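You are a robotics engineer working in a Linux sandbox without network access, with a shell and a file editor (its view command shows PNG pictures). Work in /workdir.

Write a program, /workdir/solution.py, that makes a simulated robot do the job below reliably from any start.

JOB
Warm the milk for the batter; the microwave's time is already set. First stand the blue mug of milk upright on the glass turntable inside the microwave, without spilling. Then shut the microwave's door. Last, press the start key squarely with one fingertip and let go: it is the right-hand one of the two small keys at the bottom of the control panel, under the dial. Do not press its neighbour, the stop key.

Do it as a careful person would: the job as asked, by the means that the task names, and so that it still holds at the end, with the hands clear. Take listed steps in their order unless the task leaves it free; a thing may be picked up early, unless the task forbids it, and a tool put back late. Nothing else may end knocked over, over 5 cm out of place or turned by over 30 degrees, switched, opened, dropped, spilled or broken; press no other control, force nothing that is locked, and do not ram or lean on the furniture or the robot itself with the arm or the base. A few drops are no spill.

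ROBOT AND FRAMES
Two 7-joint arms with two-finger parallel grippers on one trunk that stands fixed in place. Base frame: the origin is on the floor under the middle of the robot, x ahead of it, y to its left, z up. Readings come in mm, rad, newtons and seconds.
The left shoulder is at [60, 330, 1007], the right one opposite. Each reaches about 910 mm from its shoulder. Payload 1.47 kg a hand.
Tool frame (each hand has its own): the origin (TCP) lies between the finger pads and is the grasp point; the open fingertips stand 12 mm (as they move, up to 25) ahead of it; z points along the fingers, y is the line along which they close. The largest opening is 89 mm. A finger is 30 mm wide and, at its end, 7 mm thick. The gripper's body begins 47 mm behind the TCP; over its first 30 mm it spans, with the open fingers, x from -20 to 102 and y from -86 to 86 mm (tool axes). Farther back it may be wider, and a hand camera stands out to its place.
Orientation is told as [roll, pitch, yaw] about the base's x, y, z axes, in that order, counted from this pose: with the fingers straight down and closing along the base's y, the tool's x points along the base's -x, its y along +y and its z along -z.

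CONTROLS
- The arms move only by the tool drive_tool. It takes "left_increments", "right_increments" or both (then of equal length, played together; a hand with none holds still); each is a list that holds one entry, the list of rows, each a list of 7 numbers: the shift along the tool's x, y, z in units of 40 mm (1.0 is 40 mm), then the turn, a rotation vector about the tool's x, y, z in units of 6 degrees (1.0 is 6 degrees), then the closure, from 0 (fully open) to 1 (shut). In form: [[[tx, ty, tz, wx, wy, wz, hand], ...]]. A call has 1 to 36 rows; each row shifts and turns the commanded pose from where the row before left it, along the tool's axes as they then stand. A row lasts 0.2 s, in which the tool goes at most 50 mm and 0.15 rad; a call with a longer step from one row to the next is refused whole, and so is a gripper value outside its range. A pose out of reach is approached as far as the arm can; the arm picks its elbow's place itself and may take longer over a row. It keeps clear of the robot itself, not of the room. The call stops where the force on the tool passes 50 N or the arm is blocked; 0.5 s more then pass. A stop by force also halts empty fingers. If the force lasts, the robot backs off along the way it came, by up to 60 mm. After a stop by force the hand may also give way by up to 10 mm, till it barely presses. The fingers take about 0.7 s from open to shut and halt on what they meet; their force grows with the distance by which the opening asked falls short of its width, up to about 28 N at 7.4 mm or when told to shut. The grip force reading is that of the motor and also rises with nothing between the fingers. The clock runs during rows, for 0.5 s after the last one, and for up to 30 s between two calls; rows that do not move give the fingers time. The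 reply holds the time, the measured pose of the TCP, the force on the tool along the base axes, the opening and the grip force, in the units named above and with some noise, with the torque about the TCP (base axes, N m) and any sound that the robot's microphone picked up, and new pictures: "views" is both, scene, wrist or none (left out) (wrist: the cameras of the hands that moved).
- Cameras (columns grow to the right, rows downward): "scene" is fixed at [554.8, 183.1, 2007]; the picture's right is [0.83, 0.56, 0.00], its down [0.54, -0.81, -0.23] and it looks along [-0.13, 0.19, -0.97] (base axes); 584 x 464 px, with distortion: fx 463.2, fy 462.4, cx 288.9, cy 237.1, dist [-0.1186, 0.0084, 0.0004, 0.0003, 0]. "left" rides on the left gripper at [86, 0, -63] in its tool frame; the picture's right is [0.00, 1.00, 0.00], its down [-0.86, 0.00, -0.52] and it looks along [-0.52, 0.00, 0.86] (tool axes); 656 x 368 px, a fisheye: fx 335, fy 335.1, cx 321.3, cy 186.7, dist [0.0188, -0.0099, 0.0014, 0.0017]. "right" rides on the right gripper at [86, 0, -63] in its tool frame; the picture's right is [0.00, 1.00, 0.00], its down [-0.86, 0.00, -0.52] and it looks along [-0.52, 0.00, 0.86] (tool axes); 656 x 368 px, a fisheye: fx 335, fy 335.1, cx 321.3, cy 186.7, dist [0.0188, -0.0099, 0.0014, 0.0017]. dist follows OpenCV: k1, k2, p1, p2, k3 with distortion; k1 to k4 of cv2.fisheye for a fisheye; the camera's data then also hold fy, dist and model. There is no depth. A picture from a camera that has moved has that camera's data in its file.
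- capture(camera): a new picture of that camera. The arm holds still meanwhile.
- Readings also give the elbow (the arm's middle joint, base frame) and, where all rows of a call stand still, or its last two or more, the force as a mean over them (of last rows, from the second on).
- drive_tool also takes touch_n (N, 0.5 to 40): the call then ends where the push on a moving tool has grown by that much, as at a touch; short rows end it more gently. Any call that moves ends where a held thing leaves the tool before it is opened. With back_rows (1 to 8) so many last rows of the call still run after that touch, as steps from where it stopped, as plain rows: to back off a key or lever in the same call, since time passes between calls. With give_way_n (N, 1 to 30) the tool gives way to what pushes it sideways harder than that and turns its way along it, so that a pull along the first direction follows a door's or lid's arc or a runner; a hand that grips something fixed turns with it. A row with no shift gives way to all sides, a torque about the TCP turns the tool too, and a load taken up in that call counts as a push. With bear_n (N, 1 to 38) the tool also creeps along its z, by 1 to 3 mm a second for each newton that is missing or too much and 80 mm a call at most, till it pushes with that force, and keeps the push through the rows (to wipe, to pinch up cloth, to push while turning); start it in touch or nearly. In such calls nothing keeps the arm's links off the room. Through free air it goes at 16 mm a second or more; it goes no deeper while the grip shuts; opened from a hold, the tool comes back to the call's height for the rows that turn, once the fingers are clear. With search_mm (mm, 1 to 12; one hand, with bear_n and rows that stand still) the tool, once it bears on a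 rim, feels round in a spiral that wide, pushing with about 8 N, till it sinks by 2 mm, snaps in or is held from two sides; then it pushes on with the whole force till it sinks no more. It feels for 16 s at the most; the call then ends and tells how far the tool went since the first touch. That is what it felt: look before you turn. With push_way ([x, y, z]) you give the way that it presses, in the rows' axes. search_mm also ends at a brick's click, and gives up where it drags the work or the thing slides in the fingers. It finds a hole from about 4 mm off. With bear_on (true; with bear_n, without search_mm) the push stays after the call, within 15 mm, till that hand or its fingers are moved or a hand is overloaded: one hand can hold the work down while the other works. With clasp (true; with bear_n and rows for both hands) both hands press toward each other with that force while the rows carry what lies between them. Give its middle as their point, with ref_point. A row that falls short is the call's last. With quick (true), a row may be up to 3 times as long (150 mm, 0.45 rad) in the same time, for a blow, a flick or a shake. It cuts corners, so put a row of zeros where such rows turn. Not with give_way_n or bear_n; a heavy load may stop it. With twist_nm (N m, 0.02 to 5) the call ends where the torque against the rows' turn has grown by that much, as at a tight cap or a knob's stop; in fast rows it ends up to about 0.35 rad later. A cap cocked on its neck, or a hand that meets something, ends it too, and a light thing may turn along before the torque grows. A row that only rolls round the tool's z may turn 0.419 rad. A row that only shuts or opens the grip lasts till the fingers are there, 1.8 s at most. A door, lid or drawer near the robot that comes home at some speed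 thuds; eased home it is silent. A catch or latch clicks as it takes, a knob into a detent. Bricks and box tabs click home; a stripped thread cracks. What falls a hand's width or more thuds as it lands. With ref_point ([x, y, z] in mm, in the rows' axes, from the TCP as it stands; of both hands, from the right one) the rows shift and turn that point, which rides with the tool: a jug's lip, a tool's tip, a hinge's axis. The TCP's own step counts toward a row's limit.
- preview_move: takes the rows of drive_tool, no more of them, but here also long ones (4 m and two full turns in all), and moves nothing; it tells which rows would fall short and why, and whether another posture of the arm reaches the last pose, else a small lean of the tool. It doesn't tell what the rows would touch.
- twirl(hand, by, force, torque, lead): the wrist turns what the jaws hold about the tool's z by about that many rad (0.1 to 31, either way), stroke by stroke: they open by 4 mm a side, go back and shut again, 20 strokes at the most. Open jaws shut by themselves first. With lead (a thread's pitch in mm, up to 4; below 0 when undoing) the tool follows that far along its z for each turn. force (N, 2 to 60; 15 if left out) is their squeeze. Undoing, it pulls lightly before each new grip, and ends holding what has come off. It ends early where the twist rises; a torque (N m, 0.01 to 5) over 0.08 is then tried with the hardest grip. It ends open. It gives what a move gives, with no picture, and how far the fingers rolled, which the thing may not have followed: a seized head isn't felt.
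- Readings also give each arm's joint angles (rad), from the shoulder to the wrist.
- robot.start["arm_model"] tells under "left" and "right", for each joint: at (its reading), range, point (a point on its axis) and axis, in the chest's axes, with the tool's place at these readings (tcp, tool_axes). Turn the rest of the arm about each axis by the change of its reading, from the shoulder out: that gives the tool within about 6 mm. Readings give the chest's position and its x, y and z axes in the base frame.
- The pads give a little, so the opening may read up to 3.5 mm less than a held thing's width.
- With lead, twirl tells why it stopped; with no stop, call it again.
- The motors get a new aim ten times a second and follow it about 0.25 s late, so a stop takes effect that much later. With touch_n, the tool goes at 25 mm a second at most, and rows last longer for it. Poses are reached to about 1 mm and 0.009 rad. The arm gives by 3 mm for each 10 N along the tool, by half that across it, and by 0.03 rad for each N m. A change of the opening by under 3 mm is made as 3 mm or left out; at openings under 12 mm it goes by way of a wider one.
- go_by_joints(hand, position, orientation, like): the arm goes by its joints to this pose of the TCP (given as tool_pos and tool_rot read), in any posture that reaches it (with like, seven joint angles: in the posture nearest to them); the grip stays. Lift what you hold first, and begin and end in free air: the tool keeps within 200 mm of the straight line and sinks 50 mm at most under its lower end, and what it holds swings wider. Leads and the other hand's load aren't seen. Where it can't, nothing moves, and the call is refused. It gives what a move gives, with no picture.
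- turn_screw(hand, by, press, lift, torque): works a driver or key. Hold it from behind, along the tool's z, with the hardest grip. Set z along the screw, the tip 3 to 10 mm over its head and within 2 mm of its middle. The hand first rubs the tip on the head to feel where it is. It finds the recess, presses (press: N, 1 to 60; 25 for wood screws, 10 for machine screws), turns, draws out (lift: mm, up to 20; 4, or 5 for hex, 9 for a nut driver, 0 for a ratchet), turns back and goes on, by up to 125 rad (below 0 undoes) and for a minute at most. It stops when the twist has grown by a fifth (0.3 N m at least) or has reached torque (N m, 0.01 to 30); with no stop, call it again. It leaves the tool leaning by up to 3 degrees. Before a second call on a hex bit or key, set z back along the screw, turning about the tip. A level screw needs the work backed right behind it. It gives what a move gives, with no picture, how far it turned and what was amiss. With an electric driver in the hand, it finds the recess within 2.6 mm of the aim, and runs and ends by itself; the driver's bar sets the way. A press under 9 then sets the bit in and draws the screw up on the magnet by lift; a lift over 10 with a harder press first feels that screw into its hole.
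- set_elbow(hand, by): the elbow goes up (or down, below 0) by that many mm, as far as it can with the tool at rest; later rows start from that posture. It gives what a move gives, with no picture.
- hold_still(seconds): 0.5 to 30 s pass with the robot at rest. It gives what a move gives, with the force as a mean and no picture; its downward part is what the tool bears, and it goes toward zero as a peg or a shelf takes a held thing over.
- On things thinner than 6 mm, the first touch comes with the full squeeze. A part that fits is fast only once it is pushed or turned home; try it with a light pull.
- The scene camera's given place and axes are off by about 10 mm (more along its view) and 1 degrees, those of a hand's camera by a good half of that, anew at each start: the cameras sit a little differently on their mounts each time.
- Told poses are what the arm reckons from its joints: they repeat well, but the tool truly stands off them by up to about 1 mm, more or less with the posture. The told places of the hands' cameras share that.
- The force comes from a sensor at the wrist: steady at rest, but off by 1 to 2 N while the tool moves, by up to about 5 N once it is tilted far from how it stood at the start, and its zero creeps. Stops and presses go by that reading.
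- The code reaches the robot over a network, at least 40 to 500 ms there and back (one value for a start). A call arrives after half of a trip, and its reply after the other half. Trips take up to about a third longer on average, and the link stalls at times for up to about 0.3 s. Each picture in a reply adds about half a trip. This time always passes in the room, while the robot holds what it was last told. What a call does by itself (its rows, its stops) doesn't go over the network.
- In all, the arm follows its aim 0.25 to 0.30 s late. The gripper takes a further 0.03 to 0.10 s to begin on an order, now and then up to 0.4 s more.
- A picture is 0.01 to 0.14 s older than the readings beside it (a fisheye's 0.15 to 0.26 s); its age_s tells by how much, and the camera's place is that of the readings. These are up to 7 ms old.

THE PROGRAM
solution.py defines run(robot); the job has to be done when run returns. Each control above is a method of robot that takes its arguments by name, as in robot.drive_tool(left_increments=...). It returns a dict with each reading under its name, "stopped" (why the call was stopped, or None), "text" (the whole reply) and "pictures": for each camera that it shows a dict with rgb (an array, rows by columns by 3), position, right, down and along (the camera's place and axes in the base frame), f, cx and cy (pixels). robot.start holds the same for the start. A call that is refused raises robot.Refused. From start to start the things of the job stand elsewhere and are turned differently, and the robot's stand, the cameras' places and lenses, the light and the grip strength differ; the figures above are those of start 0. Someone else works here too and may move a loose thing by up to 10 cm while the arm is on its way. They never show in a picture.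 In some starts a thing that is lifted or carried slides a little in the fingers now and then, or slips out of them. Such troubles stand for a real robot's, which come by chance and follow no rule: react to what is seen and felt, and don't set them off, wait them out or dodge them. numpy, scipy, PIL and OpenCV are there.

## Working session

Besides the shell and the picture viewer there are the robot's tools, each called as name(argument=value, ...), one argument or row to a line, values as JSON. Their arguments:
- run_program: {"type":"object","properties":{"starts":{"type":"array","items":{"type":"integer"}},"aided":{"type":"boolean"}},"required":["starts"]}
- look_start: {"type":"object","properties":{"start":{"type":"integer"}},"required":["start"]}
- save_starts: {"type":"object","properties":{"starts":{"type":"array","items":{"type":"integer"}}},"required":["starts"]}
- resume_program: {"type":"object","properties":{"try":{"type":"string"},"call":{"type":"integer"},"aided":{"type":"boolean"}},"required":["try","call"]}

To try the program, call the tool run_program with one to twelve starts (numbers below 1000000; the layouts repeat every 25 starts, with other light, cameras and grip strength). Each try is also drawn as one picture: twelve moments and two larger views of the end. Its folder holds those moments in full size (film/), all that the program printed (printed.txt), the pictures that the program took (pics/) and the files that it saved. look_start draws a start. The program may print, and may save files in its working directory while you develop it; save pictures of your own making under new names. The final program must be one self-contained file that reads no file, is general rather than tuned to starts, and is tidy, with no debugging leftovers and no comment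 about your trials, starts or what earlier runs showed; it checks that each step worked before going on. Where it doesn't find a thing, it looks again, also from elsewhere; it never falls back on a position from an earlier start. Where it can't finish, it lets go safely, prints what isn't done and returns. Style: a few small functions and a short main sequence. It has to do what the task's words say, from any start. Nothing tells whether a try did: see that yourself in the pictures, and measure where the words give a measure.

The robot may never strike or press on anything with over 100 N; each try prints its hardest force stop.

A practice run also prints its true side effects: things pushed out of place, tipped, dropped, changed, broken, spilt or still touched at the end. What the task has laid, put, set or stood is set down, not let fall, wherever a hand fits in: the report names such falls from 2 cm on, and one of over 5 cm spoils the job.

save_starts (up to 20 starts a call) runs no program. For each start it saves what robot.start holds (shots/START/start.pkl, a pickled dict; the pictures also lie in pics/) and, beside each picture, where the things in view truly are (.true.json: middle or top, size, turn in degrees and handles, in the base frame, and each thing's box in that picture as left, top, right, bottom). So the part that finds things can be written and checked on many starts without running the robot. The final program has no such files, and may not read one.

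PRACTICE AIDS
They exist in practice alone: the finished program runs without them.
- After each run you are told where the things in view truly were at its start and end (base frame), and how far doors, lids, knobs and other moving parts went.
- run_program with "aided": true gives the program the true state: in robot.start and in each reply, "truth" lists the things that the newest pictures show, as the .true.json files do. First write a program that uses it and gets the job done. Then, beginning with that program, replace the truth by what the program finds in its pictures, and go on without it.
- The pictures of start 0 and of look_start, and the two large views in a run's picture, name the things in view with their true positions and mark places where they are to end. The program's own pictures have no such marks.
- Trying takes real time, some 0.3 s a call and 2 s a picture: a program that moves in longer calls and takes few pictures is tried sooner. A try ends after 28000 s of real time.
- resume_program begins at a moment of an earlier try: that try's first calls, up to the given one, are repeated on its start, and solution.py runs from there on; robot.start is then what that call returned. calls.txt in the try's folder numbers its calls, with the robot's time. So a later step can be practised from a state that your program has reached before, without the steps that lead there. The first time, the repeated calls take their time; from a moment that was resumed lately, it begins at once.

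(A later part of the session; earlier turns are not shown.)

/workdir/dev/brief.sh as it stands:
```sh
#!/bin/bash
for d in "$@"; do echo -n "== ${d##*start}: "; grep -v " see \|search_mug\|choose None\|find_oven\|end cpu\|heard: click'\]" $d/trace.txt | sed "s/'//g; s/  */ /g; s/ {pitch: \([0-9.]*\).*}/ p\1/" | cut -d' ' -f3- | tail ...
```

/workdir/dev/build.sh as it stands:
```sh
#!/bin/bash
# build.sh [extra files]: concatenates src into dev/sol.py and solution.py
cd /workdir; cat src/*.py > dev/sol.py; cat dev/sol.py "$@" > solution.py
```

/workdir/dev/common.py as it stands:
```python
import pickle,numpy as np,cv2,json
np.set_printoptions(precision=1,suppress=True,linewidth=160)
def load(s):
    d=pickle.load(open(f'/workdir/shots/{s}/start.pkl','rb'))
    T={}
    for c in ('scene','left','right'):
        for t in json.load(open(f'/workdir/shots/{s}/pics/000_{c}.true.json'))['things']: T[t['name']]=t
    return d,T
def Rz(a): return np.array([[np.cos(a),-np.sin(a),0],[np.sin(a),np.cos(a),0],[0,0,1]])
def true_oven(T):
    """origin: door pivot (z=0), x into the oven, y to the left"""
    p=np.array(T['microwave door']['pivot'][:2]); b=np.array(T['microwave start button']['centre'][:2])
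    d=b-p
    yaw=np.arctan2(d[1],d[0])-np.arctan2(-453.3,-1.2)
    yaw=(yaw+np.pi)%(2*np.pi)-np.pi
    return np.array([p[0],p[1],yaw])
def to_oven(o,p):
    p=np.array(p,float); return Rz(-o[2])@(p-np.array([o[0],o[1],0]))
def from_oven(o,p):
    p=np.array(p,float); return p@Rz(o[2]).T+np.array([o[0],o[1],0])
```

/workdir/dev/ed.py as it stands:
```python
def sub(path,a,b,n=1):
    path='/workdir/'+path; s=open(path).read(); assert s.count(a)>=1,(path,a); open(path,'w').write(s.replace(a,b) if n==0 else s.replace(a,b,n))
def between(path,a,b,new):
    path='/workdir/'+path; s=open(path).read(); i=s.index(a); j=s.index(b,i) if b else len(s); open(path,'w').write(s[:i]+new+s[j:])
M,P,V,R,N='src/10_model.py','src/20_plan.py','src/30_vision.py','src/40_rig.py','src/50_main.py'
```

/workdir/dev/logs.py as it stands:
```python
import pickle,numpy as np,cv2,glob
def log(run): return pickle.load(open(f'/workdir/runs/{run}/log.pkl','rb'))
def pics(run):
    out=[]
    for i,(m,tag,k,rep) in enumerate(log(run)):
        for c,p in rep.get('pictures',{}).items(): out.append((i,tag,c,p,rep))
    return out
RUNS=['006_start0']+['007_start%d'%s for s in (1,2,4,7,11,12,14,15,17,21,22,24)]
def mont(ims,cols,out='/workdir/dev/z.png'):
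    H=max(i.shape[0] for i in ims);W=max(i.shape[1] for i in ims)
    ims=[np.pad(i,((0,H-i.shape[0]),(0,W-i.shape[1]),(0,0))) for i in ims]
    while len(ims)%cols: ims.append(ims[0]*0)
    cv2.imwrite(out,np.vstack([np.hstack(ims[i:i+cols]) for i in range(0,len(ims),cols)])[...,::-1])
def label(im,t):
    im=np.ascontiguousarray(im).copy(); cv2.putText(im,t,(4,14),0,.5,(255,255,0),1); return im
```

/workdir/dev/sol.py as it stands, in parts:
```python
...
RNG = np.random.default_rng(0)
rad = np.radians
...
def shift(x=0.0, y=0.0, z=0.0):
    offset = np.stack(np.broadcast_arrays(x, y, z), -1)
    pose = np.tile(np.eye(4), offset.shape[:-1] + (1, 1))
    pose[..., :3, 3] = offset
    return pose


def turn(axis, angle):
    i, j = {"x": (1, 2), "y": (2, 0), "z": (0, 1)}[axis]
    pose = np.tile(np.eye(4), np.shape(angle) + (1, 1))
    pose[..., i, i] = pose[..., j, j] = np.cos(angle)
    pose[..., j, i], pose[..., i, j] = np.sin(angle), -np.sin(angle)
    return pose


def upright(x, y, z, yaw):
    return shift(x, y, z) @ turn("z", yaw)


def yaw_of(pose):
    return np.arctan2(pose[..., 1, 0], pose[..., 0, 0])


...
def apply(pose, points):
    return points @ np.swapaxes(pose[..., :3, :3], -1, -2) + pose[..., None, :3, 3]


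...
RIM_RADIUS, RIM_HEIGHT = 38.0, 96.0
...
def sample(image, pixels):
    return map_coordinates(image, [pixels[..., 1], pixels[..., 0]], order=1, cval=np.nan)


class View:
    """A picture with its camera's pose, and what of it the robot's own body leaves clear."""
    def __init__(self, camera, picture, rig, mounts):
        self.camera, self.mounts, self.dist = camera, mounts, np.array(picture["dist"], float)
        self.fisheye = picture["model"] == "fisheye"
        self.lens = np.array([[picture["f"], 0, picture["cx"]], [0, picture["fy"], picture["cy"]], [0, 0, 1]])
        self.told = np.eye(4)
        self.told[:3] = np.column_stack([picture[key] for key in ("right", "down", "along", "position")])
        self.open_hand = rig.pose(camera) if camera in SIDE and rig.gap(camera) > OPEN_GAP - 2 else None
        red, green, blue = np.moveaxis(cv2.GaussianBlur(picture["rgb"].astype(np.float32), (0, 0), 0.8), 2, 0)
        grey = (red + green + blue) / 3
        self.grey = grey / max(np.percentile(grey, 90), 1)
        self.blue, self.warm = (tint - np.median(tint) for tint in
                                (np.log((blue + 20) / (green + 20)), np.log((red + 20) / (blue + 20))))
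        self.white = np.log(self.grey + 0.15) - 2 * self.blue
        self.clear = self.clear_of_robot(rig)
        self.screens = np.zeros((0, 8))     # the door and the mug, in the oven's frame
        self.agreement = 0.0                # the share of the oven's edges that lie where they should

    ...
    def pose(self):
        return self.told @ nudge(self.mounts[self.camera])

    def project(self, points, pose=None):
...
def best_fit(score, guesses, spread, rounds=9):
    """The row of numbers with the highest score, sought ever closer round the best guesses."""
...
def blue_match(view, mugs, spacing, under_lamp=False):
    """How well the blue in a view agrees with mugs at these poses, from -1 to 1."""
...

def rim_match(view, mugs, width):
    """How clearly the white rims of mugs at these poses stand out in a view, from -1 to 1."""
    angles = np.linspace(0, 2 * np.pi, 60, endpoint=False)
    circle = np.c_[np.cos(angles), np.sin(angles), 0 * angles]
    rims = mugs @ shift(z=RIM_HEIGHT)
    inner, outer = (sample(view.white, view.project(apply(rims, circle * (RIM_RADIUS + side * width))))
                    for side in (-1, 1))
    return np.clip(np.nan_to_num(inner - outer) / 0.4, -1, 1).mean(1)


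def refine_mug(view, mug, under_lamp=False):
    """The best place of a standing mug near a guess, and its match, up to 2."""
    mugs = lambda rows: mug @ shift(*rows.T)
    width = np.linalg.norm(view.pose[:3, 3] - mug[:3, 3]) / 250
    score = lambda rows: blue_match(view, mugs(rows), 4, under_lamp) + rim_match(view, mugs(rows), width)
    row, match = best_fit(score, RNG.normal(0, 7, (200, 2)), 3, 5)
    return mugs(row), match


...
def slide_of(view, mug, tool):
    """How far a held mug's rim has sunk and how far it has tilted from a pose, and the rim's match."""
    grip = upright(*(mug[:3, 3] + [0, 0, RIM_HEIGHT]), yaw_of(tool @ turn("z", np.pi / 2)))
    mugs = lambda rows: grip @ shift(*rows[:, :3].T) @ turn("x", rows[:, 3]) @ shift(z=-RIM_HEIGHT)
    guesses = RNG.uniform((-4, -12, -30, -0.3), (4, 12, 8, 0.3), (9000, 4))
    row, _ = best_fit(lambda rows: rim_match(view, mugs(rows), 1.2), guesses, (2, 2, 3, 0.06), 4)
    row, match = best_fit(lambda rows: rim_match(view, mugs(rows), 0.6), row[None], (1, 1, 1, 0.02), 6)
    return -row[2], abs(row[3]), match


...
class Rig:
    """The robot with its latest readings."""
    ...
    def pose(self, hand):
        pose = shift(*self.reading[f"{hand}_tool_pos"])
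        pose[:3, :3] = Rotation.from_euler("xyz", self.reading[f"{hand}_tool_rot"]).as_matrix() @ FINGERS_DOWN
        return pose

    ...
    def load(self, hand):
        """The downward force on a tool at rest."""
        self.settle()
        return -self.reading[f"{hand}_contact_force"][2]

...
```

run_program(
  starts=[10,121,2019,3014,7030,7003],
  aided=true,
)

```text
start 10: the program ran to its end; ended at 405 s after 164 calls; force stops 0; side effects: none; picture: runs/046_start10/film.png
truly, at the start (base frame, mm): mug middle [488.0, 177.0, 957.0], turned -173.0 degrees; microwave plate top [749.0, 305.0, 962.0], turned -84.0 degrees; microwave door middle [349.0, 480.0, 1061.0], turned to 100.0 degrees (shut 0.0, open 100.0); microwave start button middle [579.0, 28.0, 959.0], slid to -0.0 (shut 0.0, open 2.0); microwave stop button middle [575.0, 72.0, 959.0], slid to -0.0 (shut 0.0, open 2.0); microwave time dial middle [568.0, 49.0, 1067.0], turned to 30.0 degrees (shut 0.0, open 330.0); stand mixer beater middle [724.0, -228.0, 1036.0], turned to -0.0 degrees (shut 0.0, open 180.0); mixer bowl middle [726.0, -246.0, 1026.0], turned -84.0 degrees
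truly, at the end (base frame, mm): mug middle [739.0, 292.0, 1009.0], turned 109.0 degrees; microwave door middle [569.0, 295.0, 1061.0], turned to -0.0 degrees (shut 0.0, open 100.0); microwave start button middle [579.0, 28.0, 959.0], slid to -0.0 (shut 0.0, open 2.0); microwave stop button middle [575.0, 72.0, 959.0], slid to -0.0 (shut 0.0, open 2.0); microwave time dial middle [568.0, 49.0, 1067.0], turned to 30.0 degrees (shut 0.0, open 330.0); microwave turntable middle [749.0, 305.0, 958.0], turned to 449.8 degrees (shut 0.0, open 90.0)
truly, parts that move: microwave door turns from 0 (shut) to 100 (open) degrees: 100 at the start, -0 to 100 on the way, -0 at the end; microwave start button slides from 0 (shut) to 2 (open) mm: -0 at the start, -0 to 2 on the way, -0 at the end; microwave stop button slides from 0 (shut) to 2 (open) mm: -0 at the start, -0 to -0 on the way, -0 at the end; microwave time dial turns from 0 (shut) to 330 (open) degrees: 30 at the start, 30 to 30 on the way, 30 at the end; stand mixer beater turns from 0 (shut) to 180 (open) degrees: -0 at the start, -0 to -0 on the way, -0 at the end; stand mixer head turns from 0 (shut) to 50 (open) degrees: -0 at the start, -0 to -0 on the way, -0 at the end; microwave turntable turns from 0 (shut) to 90 (open) degrees: 0 at the start, 0 to 449.8 on the way, 449.8 at the end; top kitchen unit drawer slides from 0 (shut) to 475 (open) mm: 0 at the start, 0 to 0 on the way, 0 at the end

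start 121: the program ran to its end; ended at 412 s after 177 calls; force stops 0; side effects: none; picture: runs/046_start121/film.png
truly, at the start (base frame, mm): mug middle [736.0, -160.0, 957.0], turned 174.0 degrees; microwave plate top [966.0, 244.0, 962.0], turned -84.0 degrees; microwave door middle [564.0, 415.0, 1061.0], turned to 100.0 degrees (shut 0.0, open 100.0); microwave start button middle [798.0, -34.0, 959.0], slid to -0.0 (shut 0.0, open 2.0); microwave stop button middle [793.0, 10.0, 959.0], slid to -0.0 (shut 0.0, open 2.0)
truly, at the end (base frame, mm): mug middle [943.0, 229.0, 1009.0], turned -48.0 degrees; microwave door middle [786.0, 233.0, 1061.0], turned to -0.0 degrees (shut 0.0, open 100.0); microwave start button middle [798.0, -34.0, 959.0], slid to -0.0 (shut 0.0, open 2.0); microwave stop button middle [793.0, 10.0, 959.0], slid to -0.0 (shut 0.0, open 2.0); microwave time dial middle [787.0, -13.0, 1067.0], turned to 30.0 degrees (shut 0.0, open 330.0); stand mixer beater middle [945.0, -289.0, 1036.0], turned to -0.0 degrees (shut 0.0, open 180.0); mixer bowl middle [947.0, -307.0, 1026.0], turned -84.0 degrees; stand mixer head middle [1025.0, -280.0, 1196.0], turned to -0.0 degrees (shut 0.0, open 50.0)
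truly, parts that move: microwave door turns from 0 (shut) to 100 (open) degrees: 100 at the start, -0 to 100 on the way, -0 at the end; microwave start button slides from 0 (shut) to 2 (open) mm: -0 at the start, -0 to 1.9 on the way, -0 at the end; microwave stop button slides from 0 (shut) to 2 (open) mm: -0 at the start, -0 to -0 on the way, -0 at the end; microwave time dial turns from 0 (shut) to 330 (open) degrees: 30 at the start, 30 to 30 on the way, 30 at the end; stand mixer beater turns from 0 (shut) to 180 (open) degrees: -0 at the start, -0 to -0 on the way, -0 at the end; stand mixer head turns from 0 (shut) to 50 (open) degrees: -0 at the start, -0 to -0 on the way, -0 at the end; top kitchen unit drawer slides from 0 (shut) to 475 (open) mm: 0 at the start, 0 to 0 on the way, 0 at the end; second kitchen unit drawer slides from 0 (shut) to 475 (open) mm: 0 at the start, 0 to 0 on the way, 0 at the end

start 2019: the program ran to its end; ended at 366 s after 149 calls; force stops 0; side effects: none; picture: runs/046_start2019/film.png
truly, at the start (base frame, mm): mug middle [487.0, 69.0, 957.0], turned 148.0 degrees; microwave plate top [775.0, 174.0, 962.0], turned -94.0 degrees; microwave door middle [410.0, 415.0, 1061.0], turned to 100.0 degrees (shut 0.0, open 100.0); microwave start button middle [560.0, -69.0, 959.0], slid to -0.0 (shut 0.0, open 2.0); microwave stop button middle [563.0, -25.0, 959.0], slid to -0.0 (shut 0.0, open 2.0); microwave time dial middle [553.0, -47.0, 1067.0], turned to 30.0 degrees (shut 0.0, open 330.0); stand mixer beater middle [659.0, -346.0, 1036.0], turned to -0.0 degrees (shut 0.0, open 180.0); mixer bowl middle [658.0, -365.0, 1026.0], turned -94.0 degrees
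truly, at the end (base frame, mm): mug middle [779.0, 174.0, 1009.0], turned 56.0 degrees; microwave door middle [596.0, 196.0, 1061.0], turned to -0.0 degrees (shut 0.0, open 100.0); microwave start button middle [560.0, -69.0, 959.0], slid to -0.0 (shut 0.0, open 2.0); microwave stop button middle [563.0, -25.0, 959.0], slid to -0.0 (shut 0.0, open 2.0); microwave time dial middle [553.0, -47.0, 1067.0], turned to 30.0 degrees (shut 0.0, open 330.0); microwave turntable middle [775.0, 174.0, 958.0], turned to 430.7 degrees (shut 0.0, open 90.0); stand mixer beater middle [659.0, -346.0, 1036.0], turned to -0.0 degrees (shut 0.0, open 180.0); mixer bowl middle [658.0, -365.0, 1026.0], turned -94.0 degrees
truly, parts that move: microwave door turns from 0 (shut) to 100 (open) degrees: 100 at the start, -0 to 100 on the way, -0 at the end; microwave start button slides from 0 (shut) to 2 (open) mm: -0 at the start, -0 to 1 on the way, -0 at the end; microwave stop button slides from 0 (shut) to 2 (open) mm: -0 at the start, -0 to -0 on the way, -0 at the end; microwave time dial turns from 0 (shut) to 330 (open) degrees: 30 at the start, 30 to 30 on the way, 30 at the end; stand mixer beater turns from 0 (shut) to 180 (open) degrees: -0 at the start, -0 to -0 on the way, -0 at the end; stand mixer head turns from 0 (shut) to 50 (open) degrees: -0 at the start, -0 to -0 on the way, -0 at the end; microwave turntable turns from 0 (shut) to 90 (open) degrees: 0 at the start, 0 to 430.7 on the way, 430.7 at the end; top kitchen unit drawer slides from 0 (shut) to 475 (open) mm: 0 at the start, 0 to 0 on the way, 0 at the end

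start 3014: the program ran to its end; ended at 367 s after 159 calls; force stops 0; side effects: none; picture: runs/046_start3014/film.png
truly, at the start (base frame, mm): mug middle [408.0, -545.0, 957.0], turned 116.0 degrees; microwave plate top [714.0, -636.0, 962.0], turned -141.0 degrees; microwave door middle [637.0, -206.0, 1061.0], turned to 100.0 degrees (shut 0.0, open 100.0); microwave start button middle [389.0, -648.0, 959.0], slid to -0.0 (shut 0.0, open 2.0); microwave stop button middle [423.0, -620.0, 959.0], slid to -0.0 (shut 0.0, open 2.0); microwave time dial middle [401.0, -627.0, 1067.0], turned to 30.0 degrees (shut 0.0, open 330.0)
truly, at the end (base frame, mm): mug middle [725.0, -625.0, 1009.0], turned 11.0 degrees; microwave plate top [714.0, -636.0, 962.0], turned -120.0 degrees; microwave door middle [606.0, -491.0, 1061.0], turned to -0.0 degrees (shut 0.0, open 100.0); microwave start button middle [389.0, -648.0, 959.0], slid to -0.0 (shut 0.0, open 2.0); microwave stop button middle [423.0, -620.0, 959.0], slid to -0.0 (shut 0.0, open 2.0); microwave time dial middle [401.0, -627.0, 1067.0], turned to 30.0 degrees (shut 0.0, open 330.0); stand mixer beater middle [256.0, -911.0, 1036.0], turned to -0.0 degrees (shut 0.0, open 180.0); mixer bowl middle [242.0, -922.0, 1026.0], turned -141.0 degrees; stand mixer head middle [308.0, -973.0, 1196.0], turned to -0.0 degrees (shut 0.0, open 50.0); stand mixer middle [301.0, -965.0, 1022.0], turned -141.0 degrees
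truly, parts that move: microwave door turns from 0 (shut) to 100 (open) degrees: 100 at the start, -0 to 100 on the way, -0 at the end; microwave start button slides from 0 (shut) to 2 (open) mm: -0 at the start, -0 to 2 on the way, -0 at the end; microwave stop button slides from 0 (shut) to 2 (open) mm: -0 at the start, -0 to -0 on the way, -0 at the end; microwave time dial turns from 0 (shut) to 330 (open) degrees: 30 at the start, 30 to 30 on the way, 30 at the end; microwave turntable turns from 0 (shut) to 90 (open) degrees: 0 at the start, 0 to 183.8 on the way, 183.8 at the end; stand mixer beater turns from 0 (shut) to 180 (open) degrees: -0 at the start, -0 to -0 on the way, -0 at the end; stand mixer head turns from 0 (shut) to 50 (open) degrees: -0 at the start, -0 to -0 on the way, -0 at the end; top kitchen unit drawer slides from 0 (shut) to 475 (open) mm: 0 at the start, 0 to 0 on the way, 0 at the end

start 7030: the program ran to its end; ended at 282 s after 120 calls; force stops 0; side effects: none; picture: runs/046_start7030/film.png
truly, at the start (base frame, mm): mug middle [259.0, -761.0, 957.0], turned 66.0 degrees; microwave plate top [818.0, -545.0, 962.0], turned -134.0 degrees; microwave door middle [690.0, -127.0, 1061.0], turned to 100.0 degrees (shut 0.0, open 100.0); microwave start button middle [497.0, -595.0, 959.0], slid to -0.0 (shut 0.0, open 2.0); microwave stop button middle [527.0, -564.0, 959.0], slid to -0.0 (shut 0.0, open 2.0)
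truly, at the end (base frame, mm): mug middle [800.0, -519.0, 1009.0], turned 63.0 degrees; microwave plate top [818.0, -545.0, 962.0], turned -100.0 degrees; microwave door middle [693.0, -414.0, 1061.0], turned to -0.0 degrees (shut 0.0, open 100.0); microwave start button middle [497.0, -595.0, 959.0], slid to -0.0 (shut 0.0, open 2.0); microwave stop button middle [527.0, -564.0, 959.0], slid to -0.0 (shut 0.0, open 2.0); microwave time dial middle [506.0, -573.0, 1067.0], turned to 30.0 degrees (shut 0.0, open 330.0); stand mixer beater middle [396.0, -872.0, 1036.0], turned to -0.0 degrees (shut 0.0, open 180.0); mixer bowl middle [384.0, -885.0, 1026.0], turned -134.0 degrees; stand mixer head middle [455.0, -928.0, 1196.0], turned to -0.0 degrees (shut 0.0, open 50.0)
truly, parts that move: microwave door turns from 0 (shut) to 100 (open) degrees: 100 at the start, -0 to 100 on the way, -0 at the end; microwave start button slides from 0 (shut) to 2 (open) mm: -0 at the start, -0 to 1.9 on the way, -0 at the end; microwave stop button slides from 0 (shut) to 2 (open) mm: -0 at the start, -0 to -0 on the way, -0 at the end; stand mixer head turns from 0 (shut) to 50 (open) degrees: -0 at the start, -0 to -0 on the way, -0 at the end; stand mixer beater turns from 0 (shut) to 180 (open) degrees: -0 at the start, -0 to -0 on the way, -0 at the end; microwave time dial turns from 0 (shut) to 330 (open) degrees: 30 at the start, 30 to 30 on the way, 30 at the end; top kitchen unit drawer slides from 0 (shut) to 475 (open) mm: 0 at the start, 0 to 0 on the way, 0 at the end; second kitchen unit drawer slides from 0 (shut) to 475 (open) mm: 0 at the start, 0 to 0 on the way, 0 at the end

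start 7003: the program ran to its end; ended at 398 s after 170 calls; force stops 0; side effects: none; picture: runs/046_start7003/film.png
truly, at the start (base frame, mm): mug middle [726.0, -357.0, 957.0], turned -72.0 degrees; microwave plate top [951.0, 144.0, 962.0], turned -86.0 degrees; microwave door middle [557.0, 332.0, 1061.0], turned to 100.0 degrees (shut 0.0, open 100.0); microwave start button middle [772.0, -126.0, 959.0], slid to -0.0 (shut 0.0, open 2.0); microwave stop button middle [769.0, -82.0, 959.0], slid to -0.0 (shut 0.0, open 2.0); microwave time dial middle [761.0, -105.0, 1067.0], turned to 30.0 degrees (shut 0.0, open 330.0)
truly, at the end (base frame, mm): mug middle [950.0, 149.0, 1009.0], turned 15.0 degrees; microwave door middle [771.0, 141.0, 1061.0], turned to -0.0 degrees (shut 0.0, open 100.0); microwave start button middle [772.0, -126.0, 959.0], slid to -0.0 (shut 0.0, open 2.0); microwave stop button middle [769.0, -82.0, 959.0], slid to -0.0 (shut 0.0, open 2.0); microwave time dial middle [761.0, -105.0, 1067.0], turned to 30.0 degrees (shut 0.0, open 330.0); stand mixer beater middle [908.0, -387.0, 1036.0], turned to -0.0 degrees (shut 0.0, open 180.0); mixer bowl middle [909.0, -406.0, 1026.0], turned -86.0 degrees; stand mixer head middle [989.0, -382.0, 1196.0], turned to -0.0 degrees (shut 0.0, open 50.0); microwave turntable middle [951.0, 144.0, 958.0], turned to 374.9 degrees (shut 0.0, open 90.0)
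truly, parts that move: microwave door turns from 0 (shut) to 100 (open) degrees: 100 at the start, -0 to 100 on the way, -0 at the end; microwave start button slides from 0 (shut) to 2 (open) mm: -0 at the start, -0 to 2 on the way, -0 at the end; microwave stop button slides from 0 (shut) to 2 (open) mm: -0 at the start, -0 to -0 on the way, -0 at the end; microwave time dial turns from 0 (shut) to 330 (open) degrees: 30 at the start, 30 to 30 on the way, 30 at the end; stand mixer beater turns from 0 (shut) to 180 (open) degrees: -0 at the start, -0 to -0 on the way, -0 at the end; stand mixer head turns from 0 (shut) to 50 (open) degrees: -0 at the start, -0 to -0 on the way, -0 at the end; top kitchen unit drawer slides from 0 (shut) to 475 (open) mm: 0 at the start, 0 to 0 on the way, 0 at the end; second kitchen unit drawer slides from 0 (shut) to 475 (open) mm: 0 at the start, 0 to 0 on the way, 0 at the end
```

```bash
cd /workdir; dev/brief.sh runs/046_*
```

```text
== 10: plan_carry left 1.40 p1.5;carry True gap 78.8 load 5.0;set_down z 910.4;plan_carry left 1.97 p0.19;slide_of 3.4 0.8 0.90;slide_of 4.1 1.0 0.70;carry True gap 78.3 load 4.4;set_down z 966.8;push_door False 45 -> 46.5;push_home True 3.4;push_door True 0 -> 0.0;display_patch 0.729;

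== 121: plan_carry right 7.55 p0.63;carry False gap 79.6 load -3.0;set_down z 924.4;plan_carry left 4.10 p0.32;slide_of -0.5 1.6 0.60;slide_of 0.1 9.1 0.40;carry False gap 78.4 load 4.0;set_down z 910.4;plan_carry left 2.64 p0.17;slide_of -0.0 0.7 0.58;slide_of -0.1 0.9 0.59;carry True gap 78.4 load 4.1;set_down z 965.0;push_door False 45 -> 44.5;push_home True 4.1;push_door True 0 -> 0.0;display_patch 0.930;

== 2019: plan_carry left 1.34 p1.45;carry True gap 77.2 load 4.0;set_down z 916.4;plan_carry left 1.53 p0.22;slide_of -0.7 1.8 0.76;slide_of 0.1 0.9 0.59;carry True gap 77.9 load 3.5;set_down z 963.0;push_door False 45 -> 45.0;push_home True 4.2;push_door True 0 -> 0.0;display_patch 0.858;

== 3014: plan_carry right 2.47 p1.36;carry True gap 78.8 load 4.4;set_down z 910.4;plan_carry right 1.40 p0.14;slide_of 0.7 3.1 0.56;slide_of 0.5 1.7 0.44;carry True gap 78.5 load 4.5;set_down z 963.9;push_door False 45 -> 45.0;push_home True 4.4;push_door True 0 -> 0.0;display_patch 0.865;

== 7003: plan_carry right 0.94 p0.38;carry True gap 78.4 load 3.7;set_down z 909.9;plan_carry left 2.27 p0.17;slide_of 0.7 0.5 0.69;slide_of -1.6 2.9 0.51;carry True gap 78.4 load 4.5;set_down z 961.6;travel left True dq 0.60 calls 12;push_door False 45 -> 44.0;push_home True 4.6;push_door True 0 -> 0.0;display_patch 0.860;

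== 7030: plan_carry right 3.75 p0.3;slide_of -0.4 1.9 0.86;slide_of -0.6 1.9 0.75;carry True gap 76.8 load 3.9;set_down z 961.5;push_door False 45 -> 45.0;push_home True 3.4;push_door True 0 -> 0.0;display_patch 0.859;
```

```bash
cd /workdir; grep -n "slide_of" runs/046_start121/trace.txt runs/046_start3014/trace.txt runs/046_start7003/trace.txt; cat dev/v27.py | head -60; cat dev/mont.py
```

```text
runs/046_start121/trace.txt:21:82 183s slide_of -0.5 1.6 0.60
runs/046_start121/trace.txt:22:86 189s slide_of 0.1 9.1 0.40
runs/046_start121/trace.txt:31:123 264s slide_of -0.0 0.7 0.58
runs/046_start121/trace.txt:32:127 269s slide_of -0.1 0.9 0.59
runs/046_start3014/trace.txt:21:88 189s slide_of 0.7 3.1 0.56
runs/046_start3014/trace.txt:22:92 194s slide_of 0.5 1.7 0.44
runs/046_start7003/trace.txt:23:107 232s slide_of 0.7 0.5 0.69
runs/046_start7003/trace.txt:24:111 238s slide_of -1.6 2.9 0.51
"""key plans on all layouts: cost, leeway, squareness"""
from vt import *
import sol
np.set_printoptions(precision=2)
for s in map(int,sys.argv[1:]):
    d,T=C.load(s); o=true_pose(T); rig=Rig(FakeRobot(d))
    w=World(o,rad(100),o@shift(*TURNTABLE),rig.q,{},TRUNK,[],{}); w.rest={h:rest_posture(w,h) for h in SIDE}; w.q=dict(w.rest); w.door=0.; out=[]
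    for k in range(4):
        op=key_options(w,1000); p=choose(w,op,5000)
        if p is None: out.append('None'); continue
        t=follow(p.hand,p.start[None],p.path[None])[0][0]; lee=np.minimum(t-JOINT_LOW,JOINT_HIGH-t); a,b=np.unravel_index(lee.argmin(),lee.shape)
        out.append('%s c%.1f lee%.2f@%d,j%d %.0fdeg'%(p.hand[0],p.cost,lee.min(),a,b,np.degrees(np.arccos(p.path[-1,:3,2]@o[:3,0]))))
    if p is None or p.cost>1.6: print(s,' | '.join(out),flush=True)
import sys, glob, os, cv2, numpy as np
run = sys.argv[1]
files = sorted(glob.glob(f"{run}/pics/*.png"))
lo, hi = int(sys.argv[2]), int(sys.argv[3])
files = files[lo:hi]
tiles = []
for f in files:
    im = cv2.imread(f)
    im = cv2.resize(im, (328, 184))
    cv2.putText(im, os.path.basename(f)[:-4], (4, 16), 0, 0.5, (0, 255, 255), 1)
    tiles.append(im)
while len(tiles) % 5:
    tiles.append(np.zeros_like(tiles[0]))
cv2.imwrite("dev/z.png", np.vstack([np.hstack(tiles[i:i+5]) for i in range(0, len(tiles), 5)]))
```

```bash
cd /workdir/dev; cat > w7.py <<'EOF'
import pickle,cv2,numpy as np
T=[]
for s,ks in ((121,(82,86)),(121,(123,127)),(3014,(88,92)),(7003,(107,111))):
    L=pickle.load(open(f'../runs/046_start{s}/log.pkl','rb'))
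    T.append(np.hstack([list(L[k][3]['pictures'].values())[0]['rgb'][...,::-1] for k in ks]))
cv2.imwrite('z.png',np.vstack(T))
EOF
python3 w7.py
```

```text
(no output)
```

View /workdir/dev/z.png

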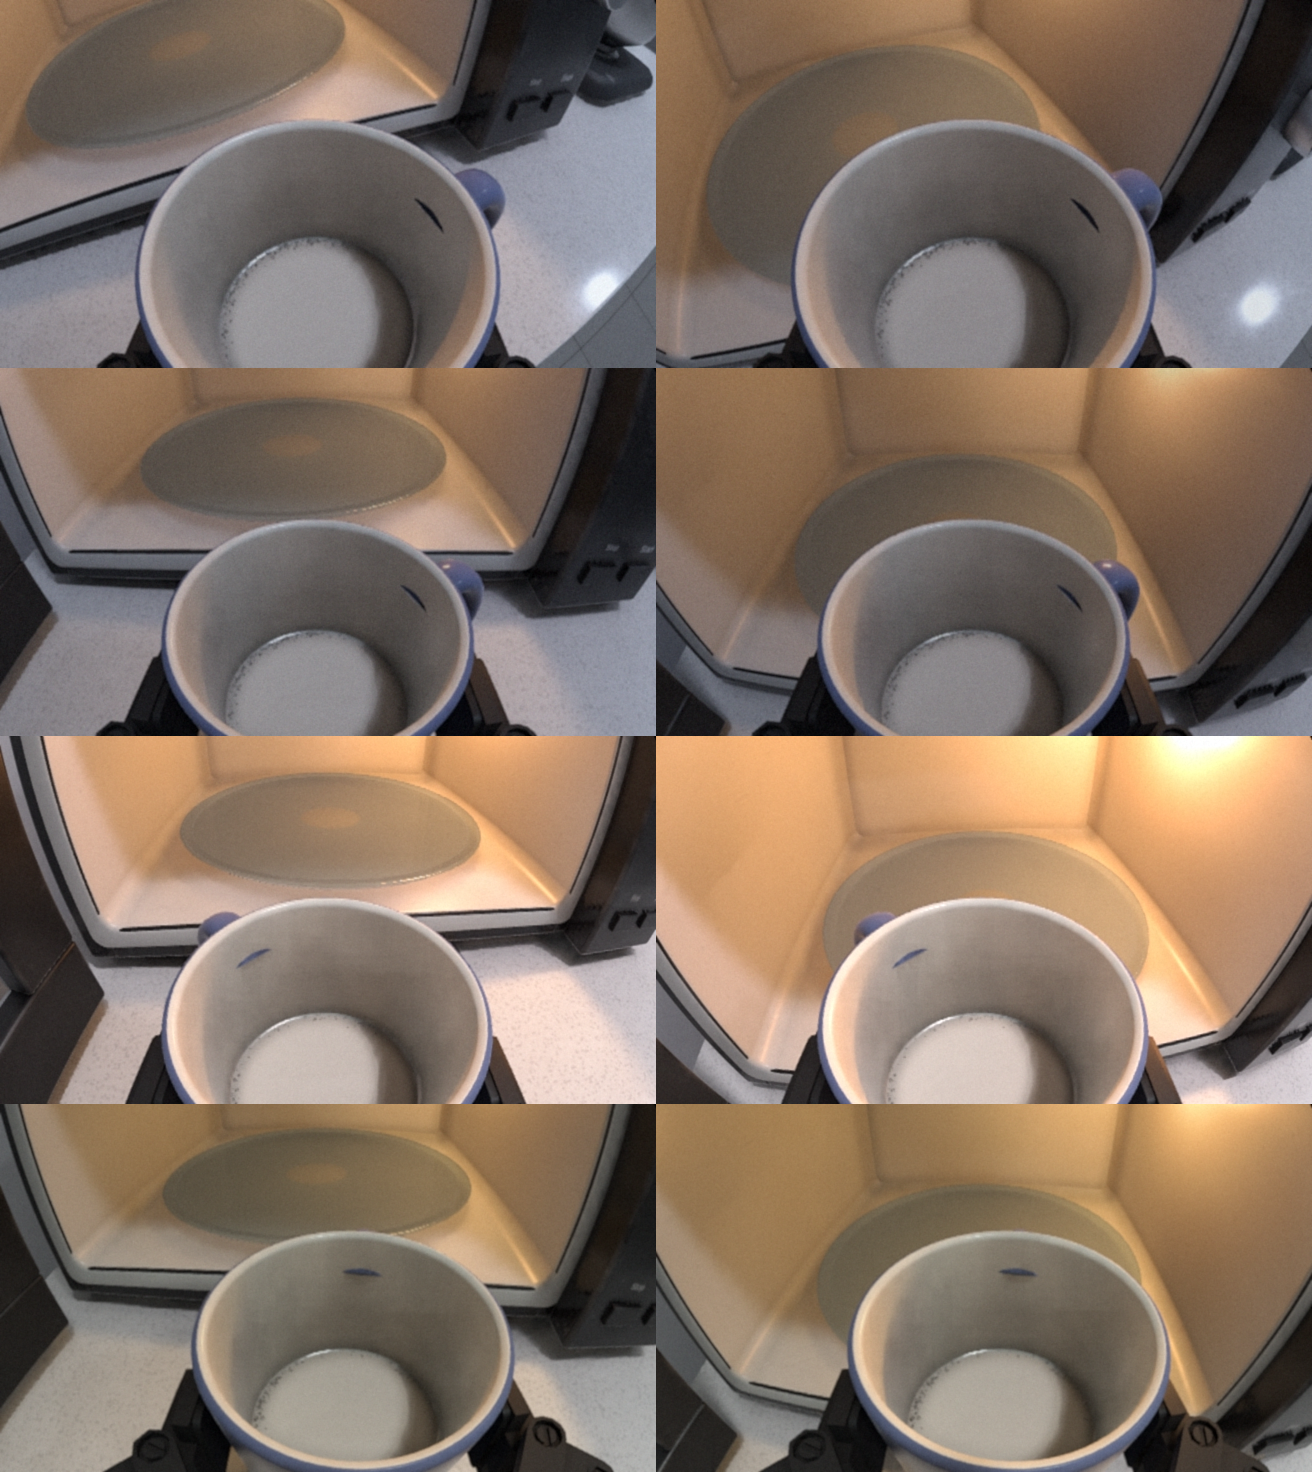

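```bash
cd /workdir/dev; cat vt.py | head -40; cat > w8.py <<'EOF'
import pickle,glob,sys,numpy as np,sol
from sol import *
np.set_printoptions(precision=2,suppress=True,linewidth=170)
class R:
    def __init__(s,st): s.start=st
def fit(view,mug,tool):
    grip = upright(*(mug[:3, 3] + [0, 0, RIM_HEIGHT]), yaw_of(tool @ turn("z", np.pi / 2)))
    mugs = lambda rows: grip @ shift(*rows[:, :3].T) @ turn("x", 0*rows[:, 3]) @ shift(z=-RIM_HEIGHT)
    row, _ = best_fit(lambda rows: rim_match(view, mugs(rows), 1.2), RNG.uniform((-12,-12,-12,0),(12,12,12,0),(4000,4)), (2, 2, 3, 0.06), 4)
    row, match = best_fit(lambda rows: rim_match(view, mugs(rows), 0.6), row[None], (1, 1, 1, 0.02), 6)
    return np.linalg.inv(tool)@mugs(row[None])[0]
for d in sorted(glob.glob('../runs/046_*')):
    L=pickle.load(open(d+'/log.pkl','rb'))
    ks=[int(l.split()[0]) for l in open(d+'/trace.txt') if 'slide_of' in l]
    for a,b in zip(ks[::2],ks[1::2]):
        V=[]
        for k in (a,b):
            h,p=list(L[k][3]['pictures'].items())[0]; rig=Rig(R(L[k-1][3]))
            V.append((View(h,p,rig,{h:np.zeros(6)}),rig.pose(h)))
        m=[t for t in L[a][3]['truth'] if t['name']=='mug'][0]
        t=upright(m['centre'][0],m['centre'][1],m['foot_top_z'][0],rad(m['yaw']))@shift(-19)
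        mih=fit(V[0][0],t,V[0][1]); out=[]
        for v,tool in V:
            w0=v.white; g=np.log(v.grey+.15); milk=sample(v.blue,v.project(apply(tool@mih,np.array([[0,0,RIM_HEIGHT]]))))[0]
            for w in (w0,g,g-2*abs(v.blue-milk)):
                v.white=w; s,ti,ma=slide_of(v,tool@mih,tool); out.append('%5.1f %4.1f %.2f'%(s,np.degrees(ti),ma))
        print(d[-4:],' | '.join(out))
EOF
OMP_NUM_THREADS=1 python3 w8.py
```

```text
import sys,time
import common as C
from sol import *
DOOR_OPEN=rad(100)
import logs
np.set_printoptions(precision=1,suppress=True,linewidth=170)
class FakeRobot:
    def __init__(s,d): s.start=d
def true_pose(T):
    p=np.array(T['microwave door']['pivot'][:2]); d=np.array(T['microwave start button']['centre'][:2])-p
    return upright(*p,0,np.arctan2(d[1],d[0])-np.arctan2(-453.4,-1.2))
def true_mug(m): return upright(m['centre'][0],m['centre'][1],m['foot_top_z'][0],rad(m['yaw']))@shift(-19)
def err(true,est):
    d=np.linalg.inv(true)@est; k=apply(d,np.array([[0,-240,0.]]))[0]-[0,-240,0]
    return np.r_[k[:2],np.degrees(yaw_of(d))]
def new_mounts(): return {c:np.zeros(6) for c in MOUNT_PLAY}
def overlay(v,oven,door,rgb,extra=None):
    im=np.ascontiguousarray(rgb).copy(); im=(255*(im/255.)**.7).astype(np.uint8)
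    im[v.clear<.5]=im[v.clear<.5]*[1,.7,.7]
    solids = joined(OVEN_LOOKS, placed(DOOR[:1], door_pose(np.eye(4), door)))
    px=v.grid(1.); l=cast(v.pose[:3,3],v.rays(px),placed(solids,oven),OVEN_SHADES+[DARK]).reshape(px.shape[:2])
    e=np.zeros(im.shape[:2],bool); e[:l.shape[0]-1,:l.shape[1]-1]=(l[1:,:-1]!=l[:-1,:-1])|(l[:-1,1:]!=l[:-1,:-1]); im[e]=[0,255,0]
    return im
rt10  -1.0  2.0 0.89 |  -0.3  0.8 0.85 |  -0.8  1.9 0.89 |   0.0  0.8 0.70 |  -0.3  1.4 0.83 |  -0.3  1.7 0.96
t121  -0.2  2.1 0.59 |  -0.0  2.1 0.53 |  -0.3  1.5 0.63 |   0.4  8.5 0.39 |  -0.5  1.1 0.63 |  -0.2  0.7 0.78
t121  -0.1  0.4 0.58 |  -0.6  0.4 0.59 |  -0.3  0.8 0.64 |  -0.1  0.4 0.57 |  -0.4  0.3 0.69 |   0.2  2.3 0.75
2019   0.1  0.1 0.75 |   0.1  1.3 0.64 |   0.3  1.3 0.75 |   0.5  0.2 0.60 |   0.3  0.1 0.68 |   0.3  1.0 0.77
3014   0.1  0.1 0.59 |   0.2  2.3 0.55 |   0.7  4.8 0.55 |   0.3  0.3 0.46 |  -0.4  0.1 0.60 |  -0.4  0.1 0.75
7003   0.1  0.2 0.68 |  -0.0  0.0 0.73 |  -0.2  0.2 0.74 |   0.5  0.1 0.63 |  -0.3  0.8 0.72 |  -0.4  0.3 0.91
7030   1.1  2.2 0.85 |   0.7  1.8 0.83 |   1.1  2.5 0.85 |   0.5  2.0 0.75 |   0.3  1.5 0.84 |   0.5  2.3 0.91
```

```bash
cd /workdir/dev; grep -l slide_of ../runs/*/trace.txt | wc -l; sed -e "s#glob.glob('../runs/046_\*')#[f[:-10] for f in glob.glob('../runs/0[23]*/trace.txt')]#" -e "s#m=\[t for t in L\[a\]\[3\]\['truth'\] if t\['name'\]=='mug'\]\[0\]#m=([t for t in L[a][3].get('truth',[]) if t['name']=='mug']+[None])[0]\n        if m is None: continue#" -e "s#(w0,g,g-2\*abs(v.blue-milk))#(w0,g-2*np.maximum(v.blue-milk,-0.4*(v.blue-milk)),g-2*abs(v.blue-milk))#" w8.py > w9.py; OMP_NUM_THREADS=1 timeout 550 python3 w9.py
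```

```text
48
2019  -0.1  0.3 0.60 |  -0.0  0.8 0.61 |  -0.1  0.8 0.62 |   0.3  0.0 0.54 |   0.2  1.1 0.66 |   0.1  0.6 0.71
5050   0.1  1.2 0.64 |  -0.0  0.1 0.63 |  -0.1  1.3 0.64 |   0.5  0.9 0.57 |   0.4  0.1 0.73 |   0.5  1.5 0.75
5099   0.0  1.2 0.71 |   0.0  1.3 0.71 |  -0.1  1.1 0.71 |   1.2  3.5 0.55 |   0.4  1.5 0.72 |   0.5  1.5 0.76
5124   0.5  3.4 0.55 |   0.4  1.8 0.60 |   0.2  1.3 0.60 |   0.8  2.1 0.52 |   0.8  2.1 0.65 |   0.7  2.4 0.71
5138  -0.5  0.7 0.63 |  -0.4  0.4 0.63 |  -0.5  0.9 0.62 |  -0.5  0.5 0.57 |  -0.4  0.0 0.70 |  -0.3  0.3 0.76
5144  -0.4  0.6 0.77 |  -0.7  1.2 0.77 |  -0.8  0.9 0.77 |   0.2  0.2 0.73 |   0.4  0.9 0.80 |   0.1  0.7 0.82
5145   0.2  0.2 0.69 |   0.2  0.6 0.69 |   0.6  0.7 0.69 |   0.5  0.7 0.67 |   0.7  1.6 0.75 |   0.7  1.9 0.80
3014   0.4  2.3 0.55 |   0.7  2.8 0.58 |   0.5  2.6 0.60 |   0.4  1.8 0.47 |   0.2  2.3 0.63 |   0.4  2.1 0.71
4001  -0.1  0.5 0.64 |  -0.3  0.4 0.65 |   0.1  2.0 0.64 |   0.4  0.5 0.55 |   0.2  2.1 0.68 |   0.1  0.4 0.73
4008   0.8  2.6 0.77 |   0.8  3.1 0.77 |   0.9  3.5 0.77 |   0.2  1.5 0.57 |   0.1  3.1 0.68 |   0.5  3.9 0.73
4014   0.7  1.4 0.61 |   0.5  1.0 0.65 |   1.0  3.3 0.66 |   0.3  0.8 0.56 |   0.9  4.3 0.69 |   0.7  2.8 0.74
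4015   0.3  0.8 0.74 |   0.2  0.7 0.74 |   0.6  1.1 0.74 |   0.1  0.2 0.64 |  -0.2  0.7 0.76 |  -0.1  1.0 0.83
4016  -0.0  0.1 0.64 |   0.4  2.4 0.64 |   0.2  2.2 0.65 |   0.5  2.7 0.62 |   0.4  1.4 0.72 |  -0.0  0.7 0.76
4026   1.0  2.2 0.80 |   0.7  2.4 0.81 |   0.8  2.5 0.82 |   0.9  1.4 0.73 |   0.9  2.2 0.88 |   1.5  2.9 0.93
4039   0.2  0.4 0.70 |  -0.1  0.2 0.71 |   0.1  0.4 0.72 |   0.3  0.7 0.68 |   0.1  0.8 0.83 |   0.0  1.0 0.89
6022  -0.7  1.7 0.66 |  -1.0  1.4 0.67 |  -1.1  1.6 0.67 |  -0.3  0.8 0.65 |  -0.2  0.3 0.73 |   0.0  1.0 0.75
```

```bash
cd /workdir; cat > dev/e3.py <<'EOF'
import sys; sys.path.insert(0,'/workdir/dev')
from ed import *
sub(V,'''        self.white = np.log(self.grey + 0.15) - 2 * self.blue
''','')
sub(V,'def rim_match(view, mugs, width):','def rim_match(view, whiteness, mugs, width):')
sub(V,'sample(view.white,','sample(whiteness,')
sub(V,'''    score = lambda rows: blue_match(view, mugs(rows), 4, under_lamp) + rim_match(view, mugs(rows), width)
''','''    whiteness = np.log(view.grey + 0.15) - 2 * view.blue
    score = lambda rows: (blue_match(view, mugs(rows), 4, under_lamp)
                          + rim_match(view, whiteness, mugs(rows), width))
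''')
between(V,'    guesses = RNG.uniform((-4, -12, -30','    return -row[2]','''    lining = np.nanmedian(sample(view.blue, view.project(RNG.normal(grip[:3, 3], 8, (200, 3)))))
    whiteness = np.log(view.grey + 0.15) - 2 * abs(view.blue - lining)
    scorer = lambda width: lambda rows: rim_match(view, whiteness, mugs(rows), width)
    guesses = RNG.uniform((-4, -12, -30, -0.3), (4, 12, 8, 0.3), (9000, 4))
    row, _ = best_fit(scorer(1.2), guesses, (2, 2, 3, 0.06), 4)
    row, match = best_fit(scorer(0.6), row[None], (1, 1, 1, 0.02), 6)
''')
EOF
python3 dev/e3.py; dev/build.sh dev/trace.py; awk 'length>110' dev/sol.py; cd dev; python3 - <<'EOF'
s=open('w8.py').read()
s=s.replace("rim_match(view, mugs","rim_match(view, np.log(view.grey+.15)-2*view.blue, mugs")
i=s.index("        for v,tool in V:")
s=s[:i]+'''        for v,tool in V:
            for ref in (tool@mih, shift(z=10)@tool@mih, shift(z=20)@tool@mih, tool@turn('y',rad(12))@mih, tool@turn('y',rad(-12))@mih):
                s,ti,ma=slide_of(v,ref,tool); out.append('%5.1f %4.1f %.2f'%(s,np.degrees(ti),ma))
        print(d[-4:],'|'.join(out[:3]+out[5:8]))
'''
open('w10.py','w').write(s)
EOF
OMP_NUM_THREADS=1 python3 w10.py
```

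```text
rt10  -0.8  1.6 0.89|  9.7  1.4 0.89| 19.3  1.6 0.89| -0.3  1.9 0.96|  9.4  1.9 0.96| 19.9  1.3 0.95
t121   0.0  1.3 0.60| 10.3  3.1 0.59| 19.5  1.9 0.60| -0.6  1.4 0.77|  9.5  1.0 0.77| 19.3  1.3 0.76
t121  -0.3  0.6 0.64|  9.7  0.8 0.64| 20.0  0.3 0.64| -0.3  0.2 0.83|  9.6  0.4 0.83| 19.4  0.6 0.82
2019  -0.3  0.7 0.75|  9.8  1.0 0.75| 19.8  1.9 0.77|  0.2  0.9 0.76| 10.2  0.9 0.76| 20.5  1.5 0.72
3014   0.3  3.2 0.58| 10.2  3.1 0.58| 20.0  0.3 0.59| -0.0  2.5 0.73|  9.4  0.2 0.75| 19.7  0.3 0.75
7003  -0.4  0.0 0.77|  9.6  0.2 0.76| 19.9  0.0 0.70| -0.2  0.2 0.89|  9.9  0.2 0.90| 19.7  0.0 0.88
7030   1.1  2.4 0.85| 10.9  2.2 0.85| 20.5  1.8 0.85|  0.6  2.0 0.91| 10.5  2.2 0.91| 20.9  2.4 0.90
```

```bash
cd /workdir; tail -12 runs/046_start121/trace.txt | cut -c1-200; grep -h display_patch runs/0[234]*/trace.txt | awk '{print $4}' | sort | tr '\n' ' '; tail -12 runs/046_start121/calls.txt | cut -c1-100; grep -n "set_down" -B3 runs/046_start2019/trace.txt runs/046_start10/trace.txt | cut -c1-200
```

```text
135 294s search_mug 1.04
135 294s inspect_mug True [-1.4 -2.5  0.  -7.4]
147 332s push_door False 45 -> 44.5
153 358s drive ['heard: click']
155 364s push_home True 4.1
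158 367s push_door True 0 -> 0.0
168 388s see left 0.96 [ 1.2 -0.9  0.1]
171 395s see left 0.95 [ 1.2 -0.9  0.1]
173 404s drive ['heard: click']
177 412s display_patch 0.930
177 412s press_key True
177 412s end cpu 34
0.668 0.684 0.697 0.717 0.729 0.837 0.841 0.841 0.846 0.846 0.846 0.847 0.852 0.853 0.853 0.854 0.858 0.859 0.860 0.865 0.872 0.930 166 387.2 s go_by_joints
167 388.3 s hold_still
168 388.5 s capture
169 394.1 s drive_tool
170 395.2 s hold_still
171 395.4 s capture
172 399.0 s drive_tool
173 404.2 s drive_tool
174 406.4 s drive_tool
175 410.7 s drive_tool
176 411.8 s hold_still
177 412.0 s capture
runs/046_start2019/trace.txt-11-43 90s see left 0.91 [1.6 0.  0.5]
runs/046_start2019/trace.txt-12-43 90s aim_at_mug True [0.3 0.7 0.  1.2]
runs/046_start2019/trace.txt-13-56 128s carry True gap 77.2 load 4.0
runs/046_start2019/trace.txt:14:58 133s set_down z 916.4
--
runs/046_start2019/trace.txt-21-89 193s slide_of -0.7 1.8 0.76
runs/046_start2019/trace.txt-22-93 199s slide_of 0.1 0.9 0.59
runs/046_start2019/trace.txt-23-94 204s carry True gap 77.9 load 3.5
runs/046_start2019/trace.txt:24:96 209s set_down z 963.0
--
runs/046_start10/trace.txt-11-41 93s see left 0.90 [ 1.4 -1.5  0.1]
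runs/046_start10/trace.txt-12-41 93s aim_at_mug True [-0.9 -0.6  0.  -1.7]
runs/046_start10/trace.txt-13-54 132s carry True gap 78.8 load 5.0
runs/046_start10/trace.txt:14:56 138s set_down z 910.4
--
runs/046_start10/trace.txt-21-97 223s slide_of 3.4 0.8 0.90
runs/046_start10/trace.txt-22-101 229s slide_of 4.1 1.0 0.70
runs/046_start10/trace.txt-23-102 234s carry True gap 78.3 load 4.4
runs/046_start10/trace.txt:24:104 239s set_down z 966.8
```

```bash
cd /workdir/dev; cat > w7.py <<'EOF'
import pickle,cv2,numpy as np
T=[]
for s,ks in ((121,(168,177)),):
    L=pickle.load(open(f'../runs/046_start{s}/log.pkl','rb'))
    T.append(np.hstack([list(L[k][3]['pictures'].values())[0]['rgb'][...,::-1] for k in ks]))
cv2.imwrite('z.png',np.vstack(T))
EOF
python3 w7.py
```

```text
(no output)
```

View /workdir/dev/z.png

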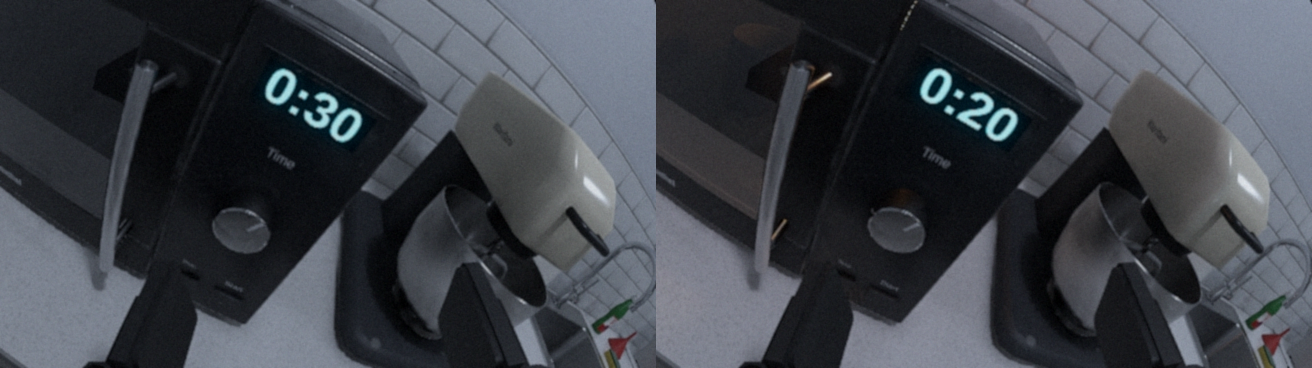

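```bash
cd /workdir; dev/build.sh; cp solution.py dev/clean_047.py; awk 'length>110' solution.py; grep -nE "pickle|TRUTH|open\(" solution.py; python3 -c "import solution"; python3 -m pyflakes solution.py 2>&1 | head; wc -l solution.py
```

```text
python3.13: No module named pyflakes
1411 solution.py
```

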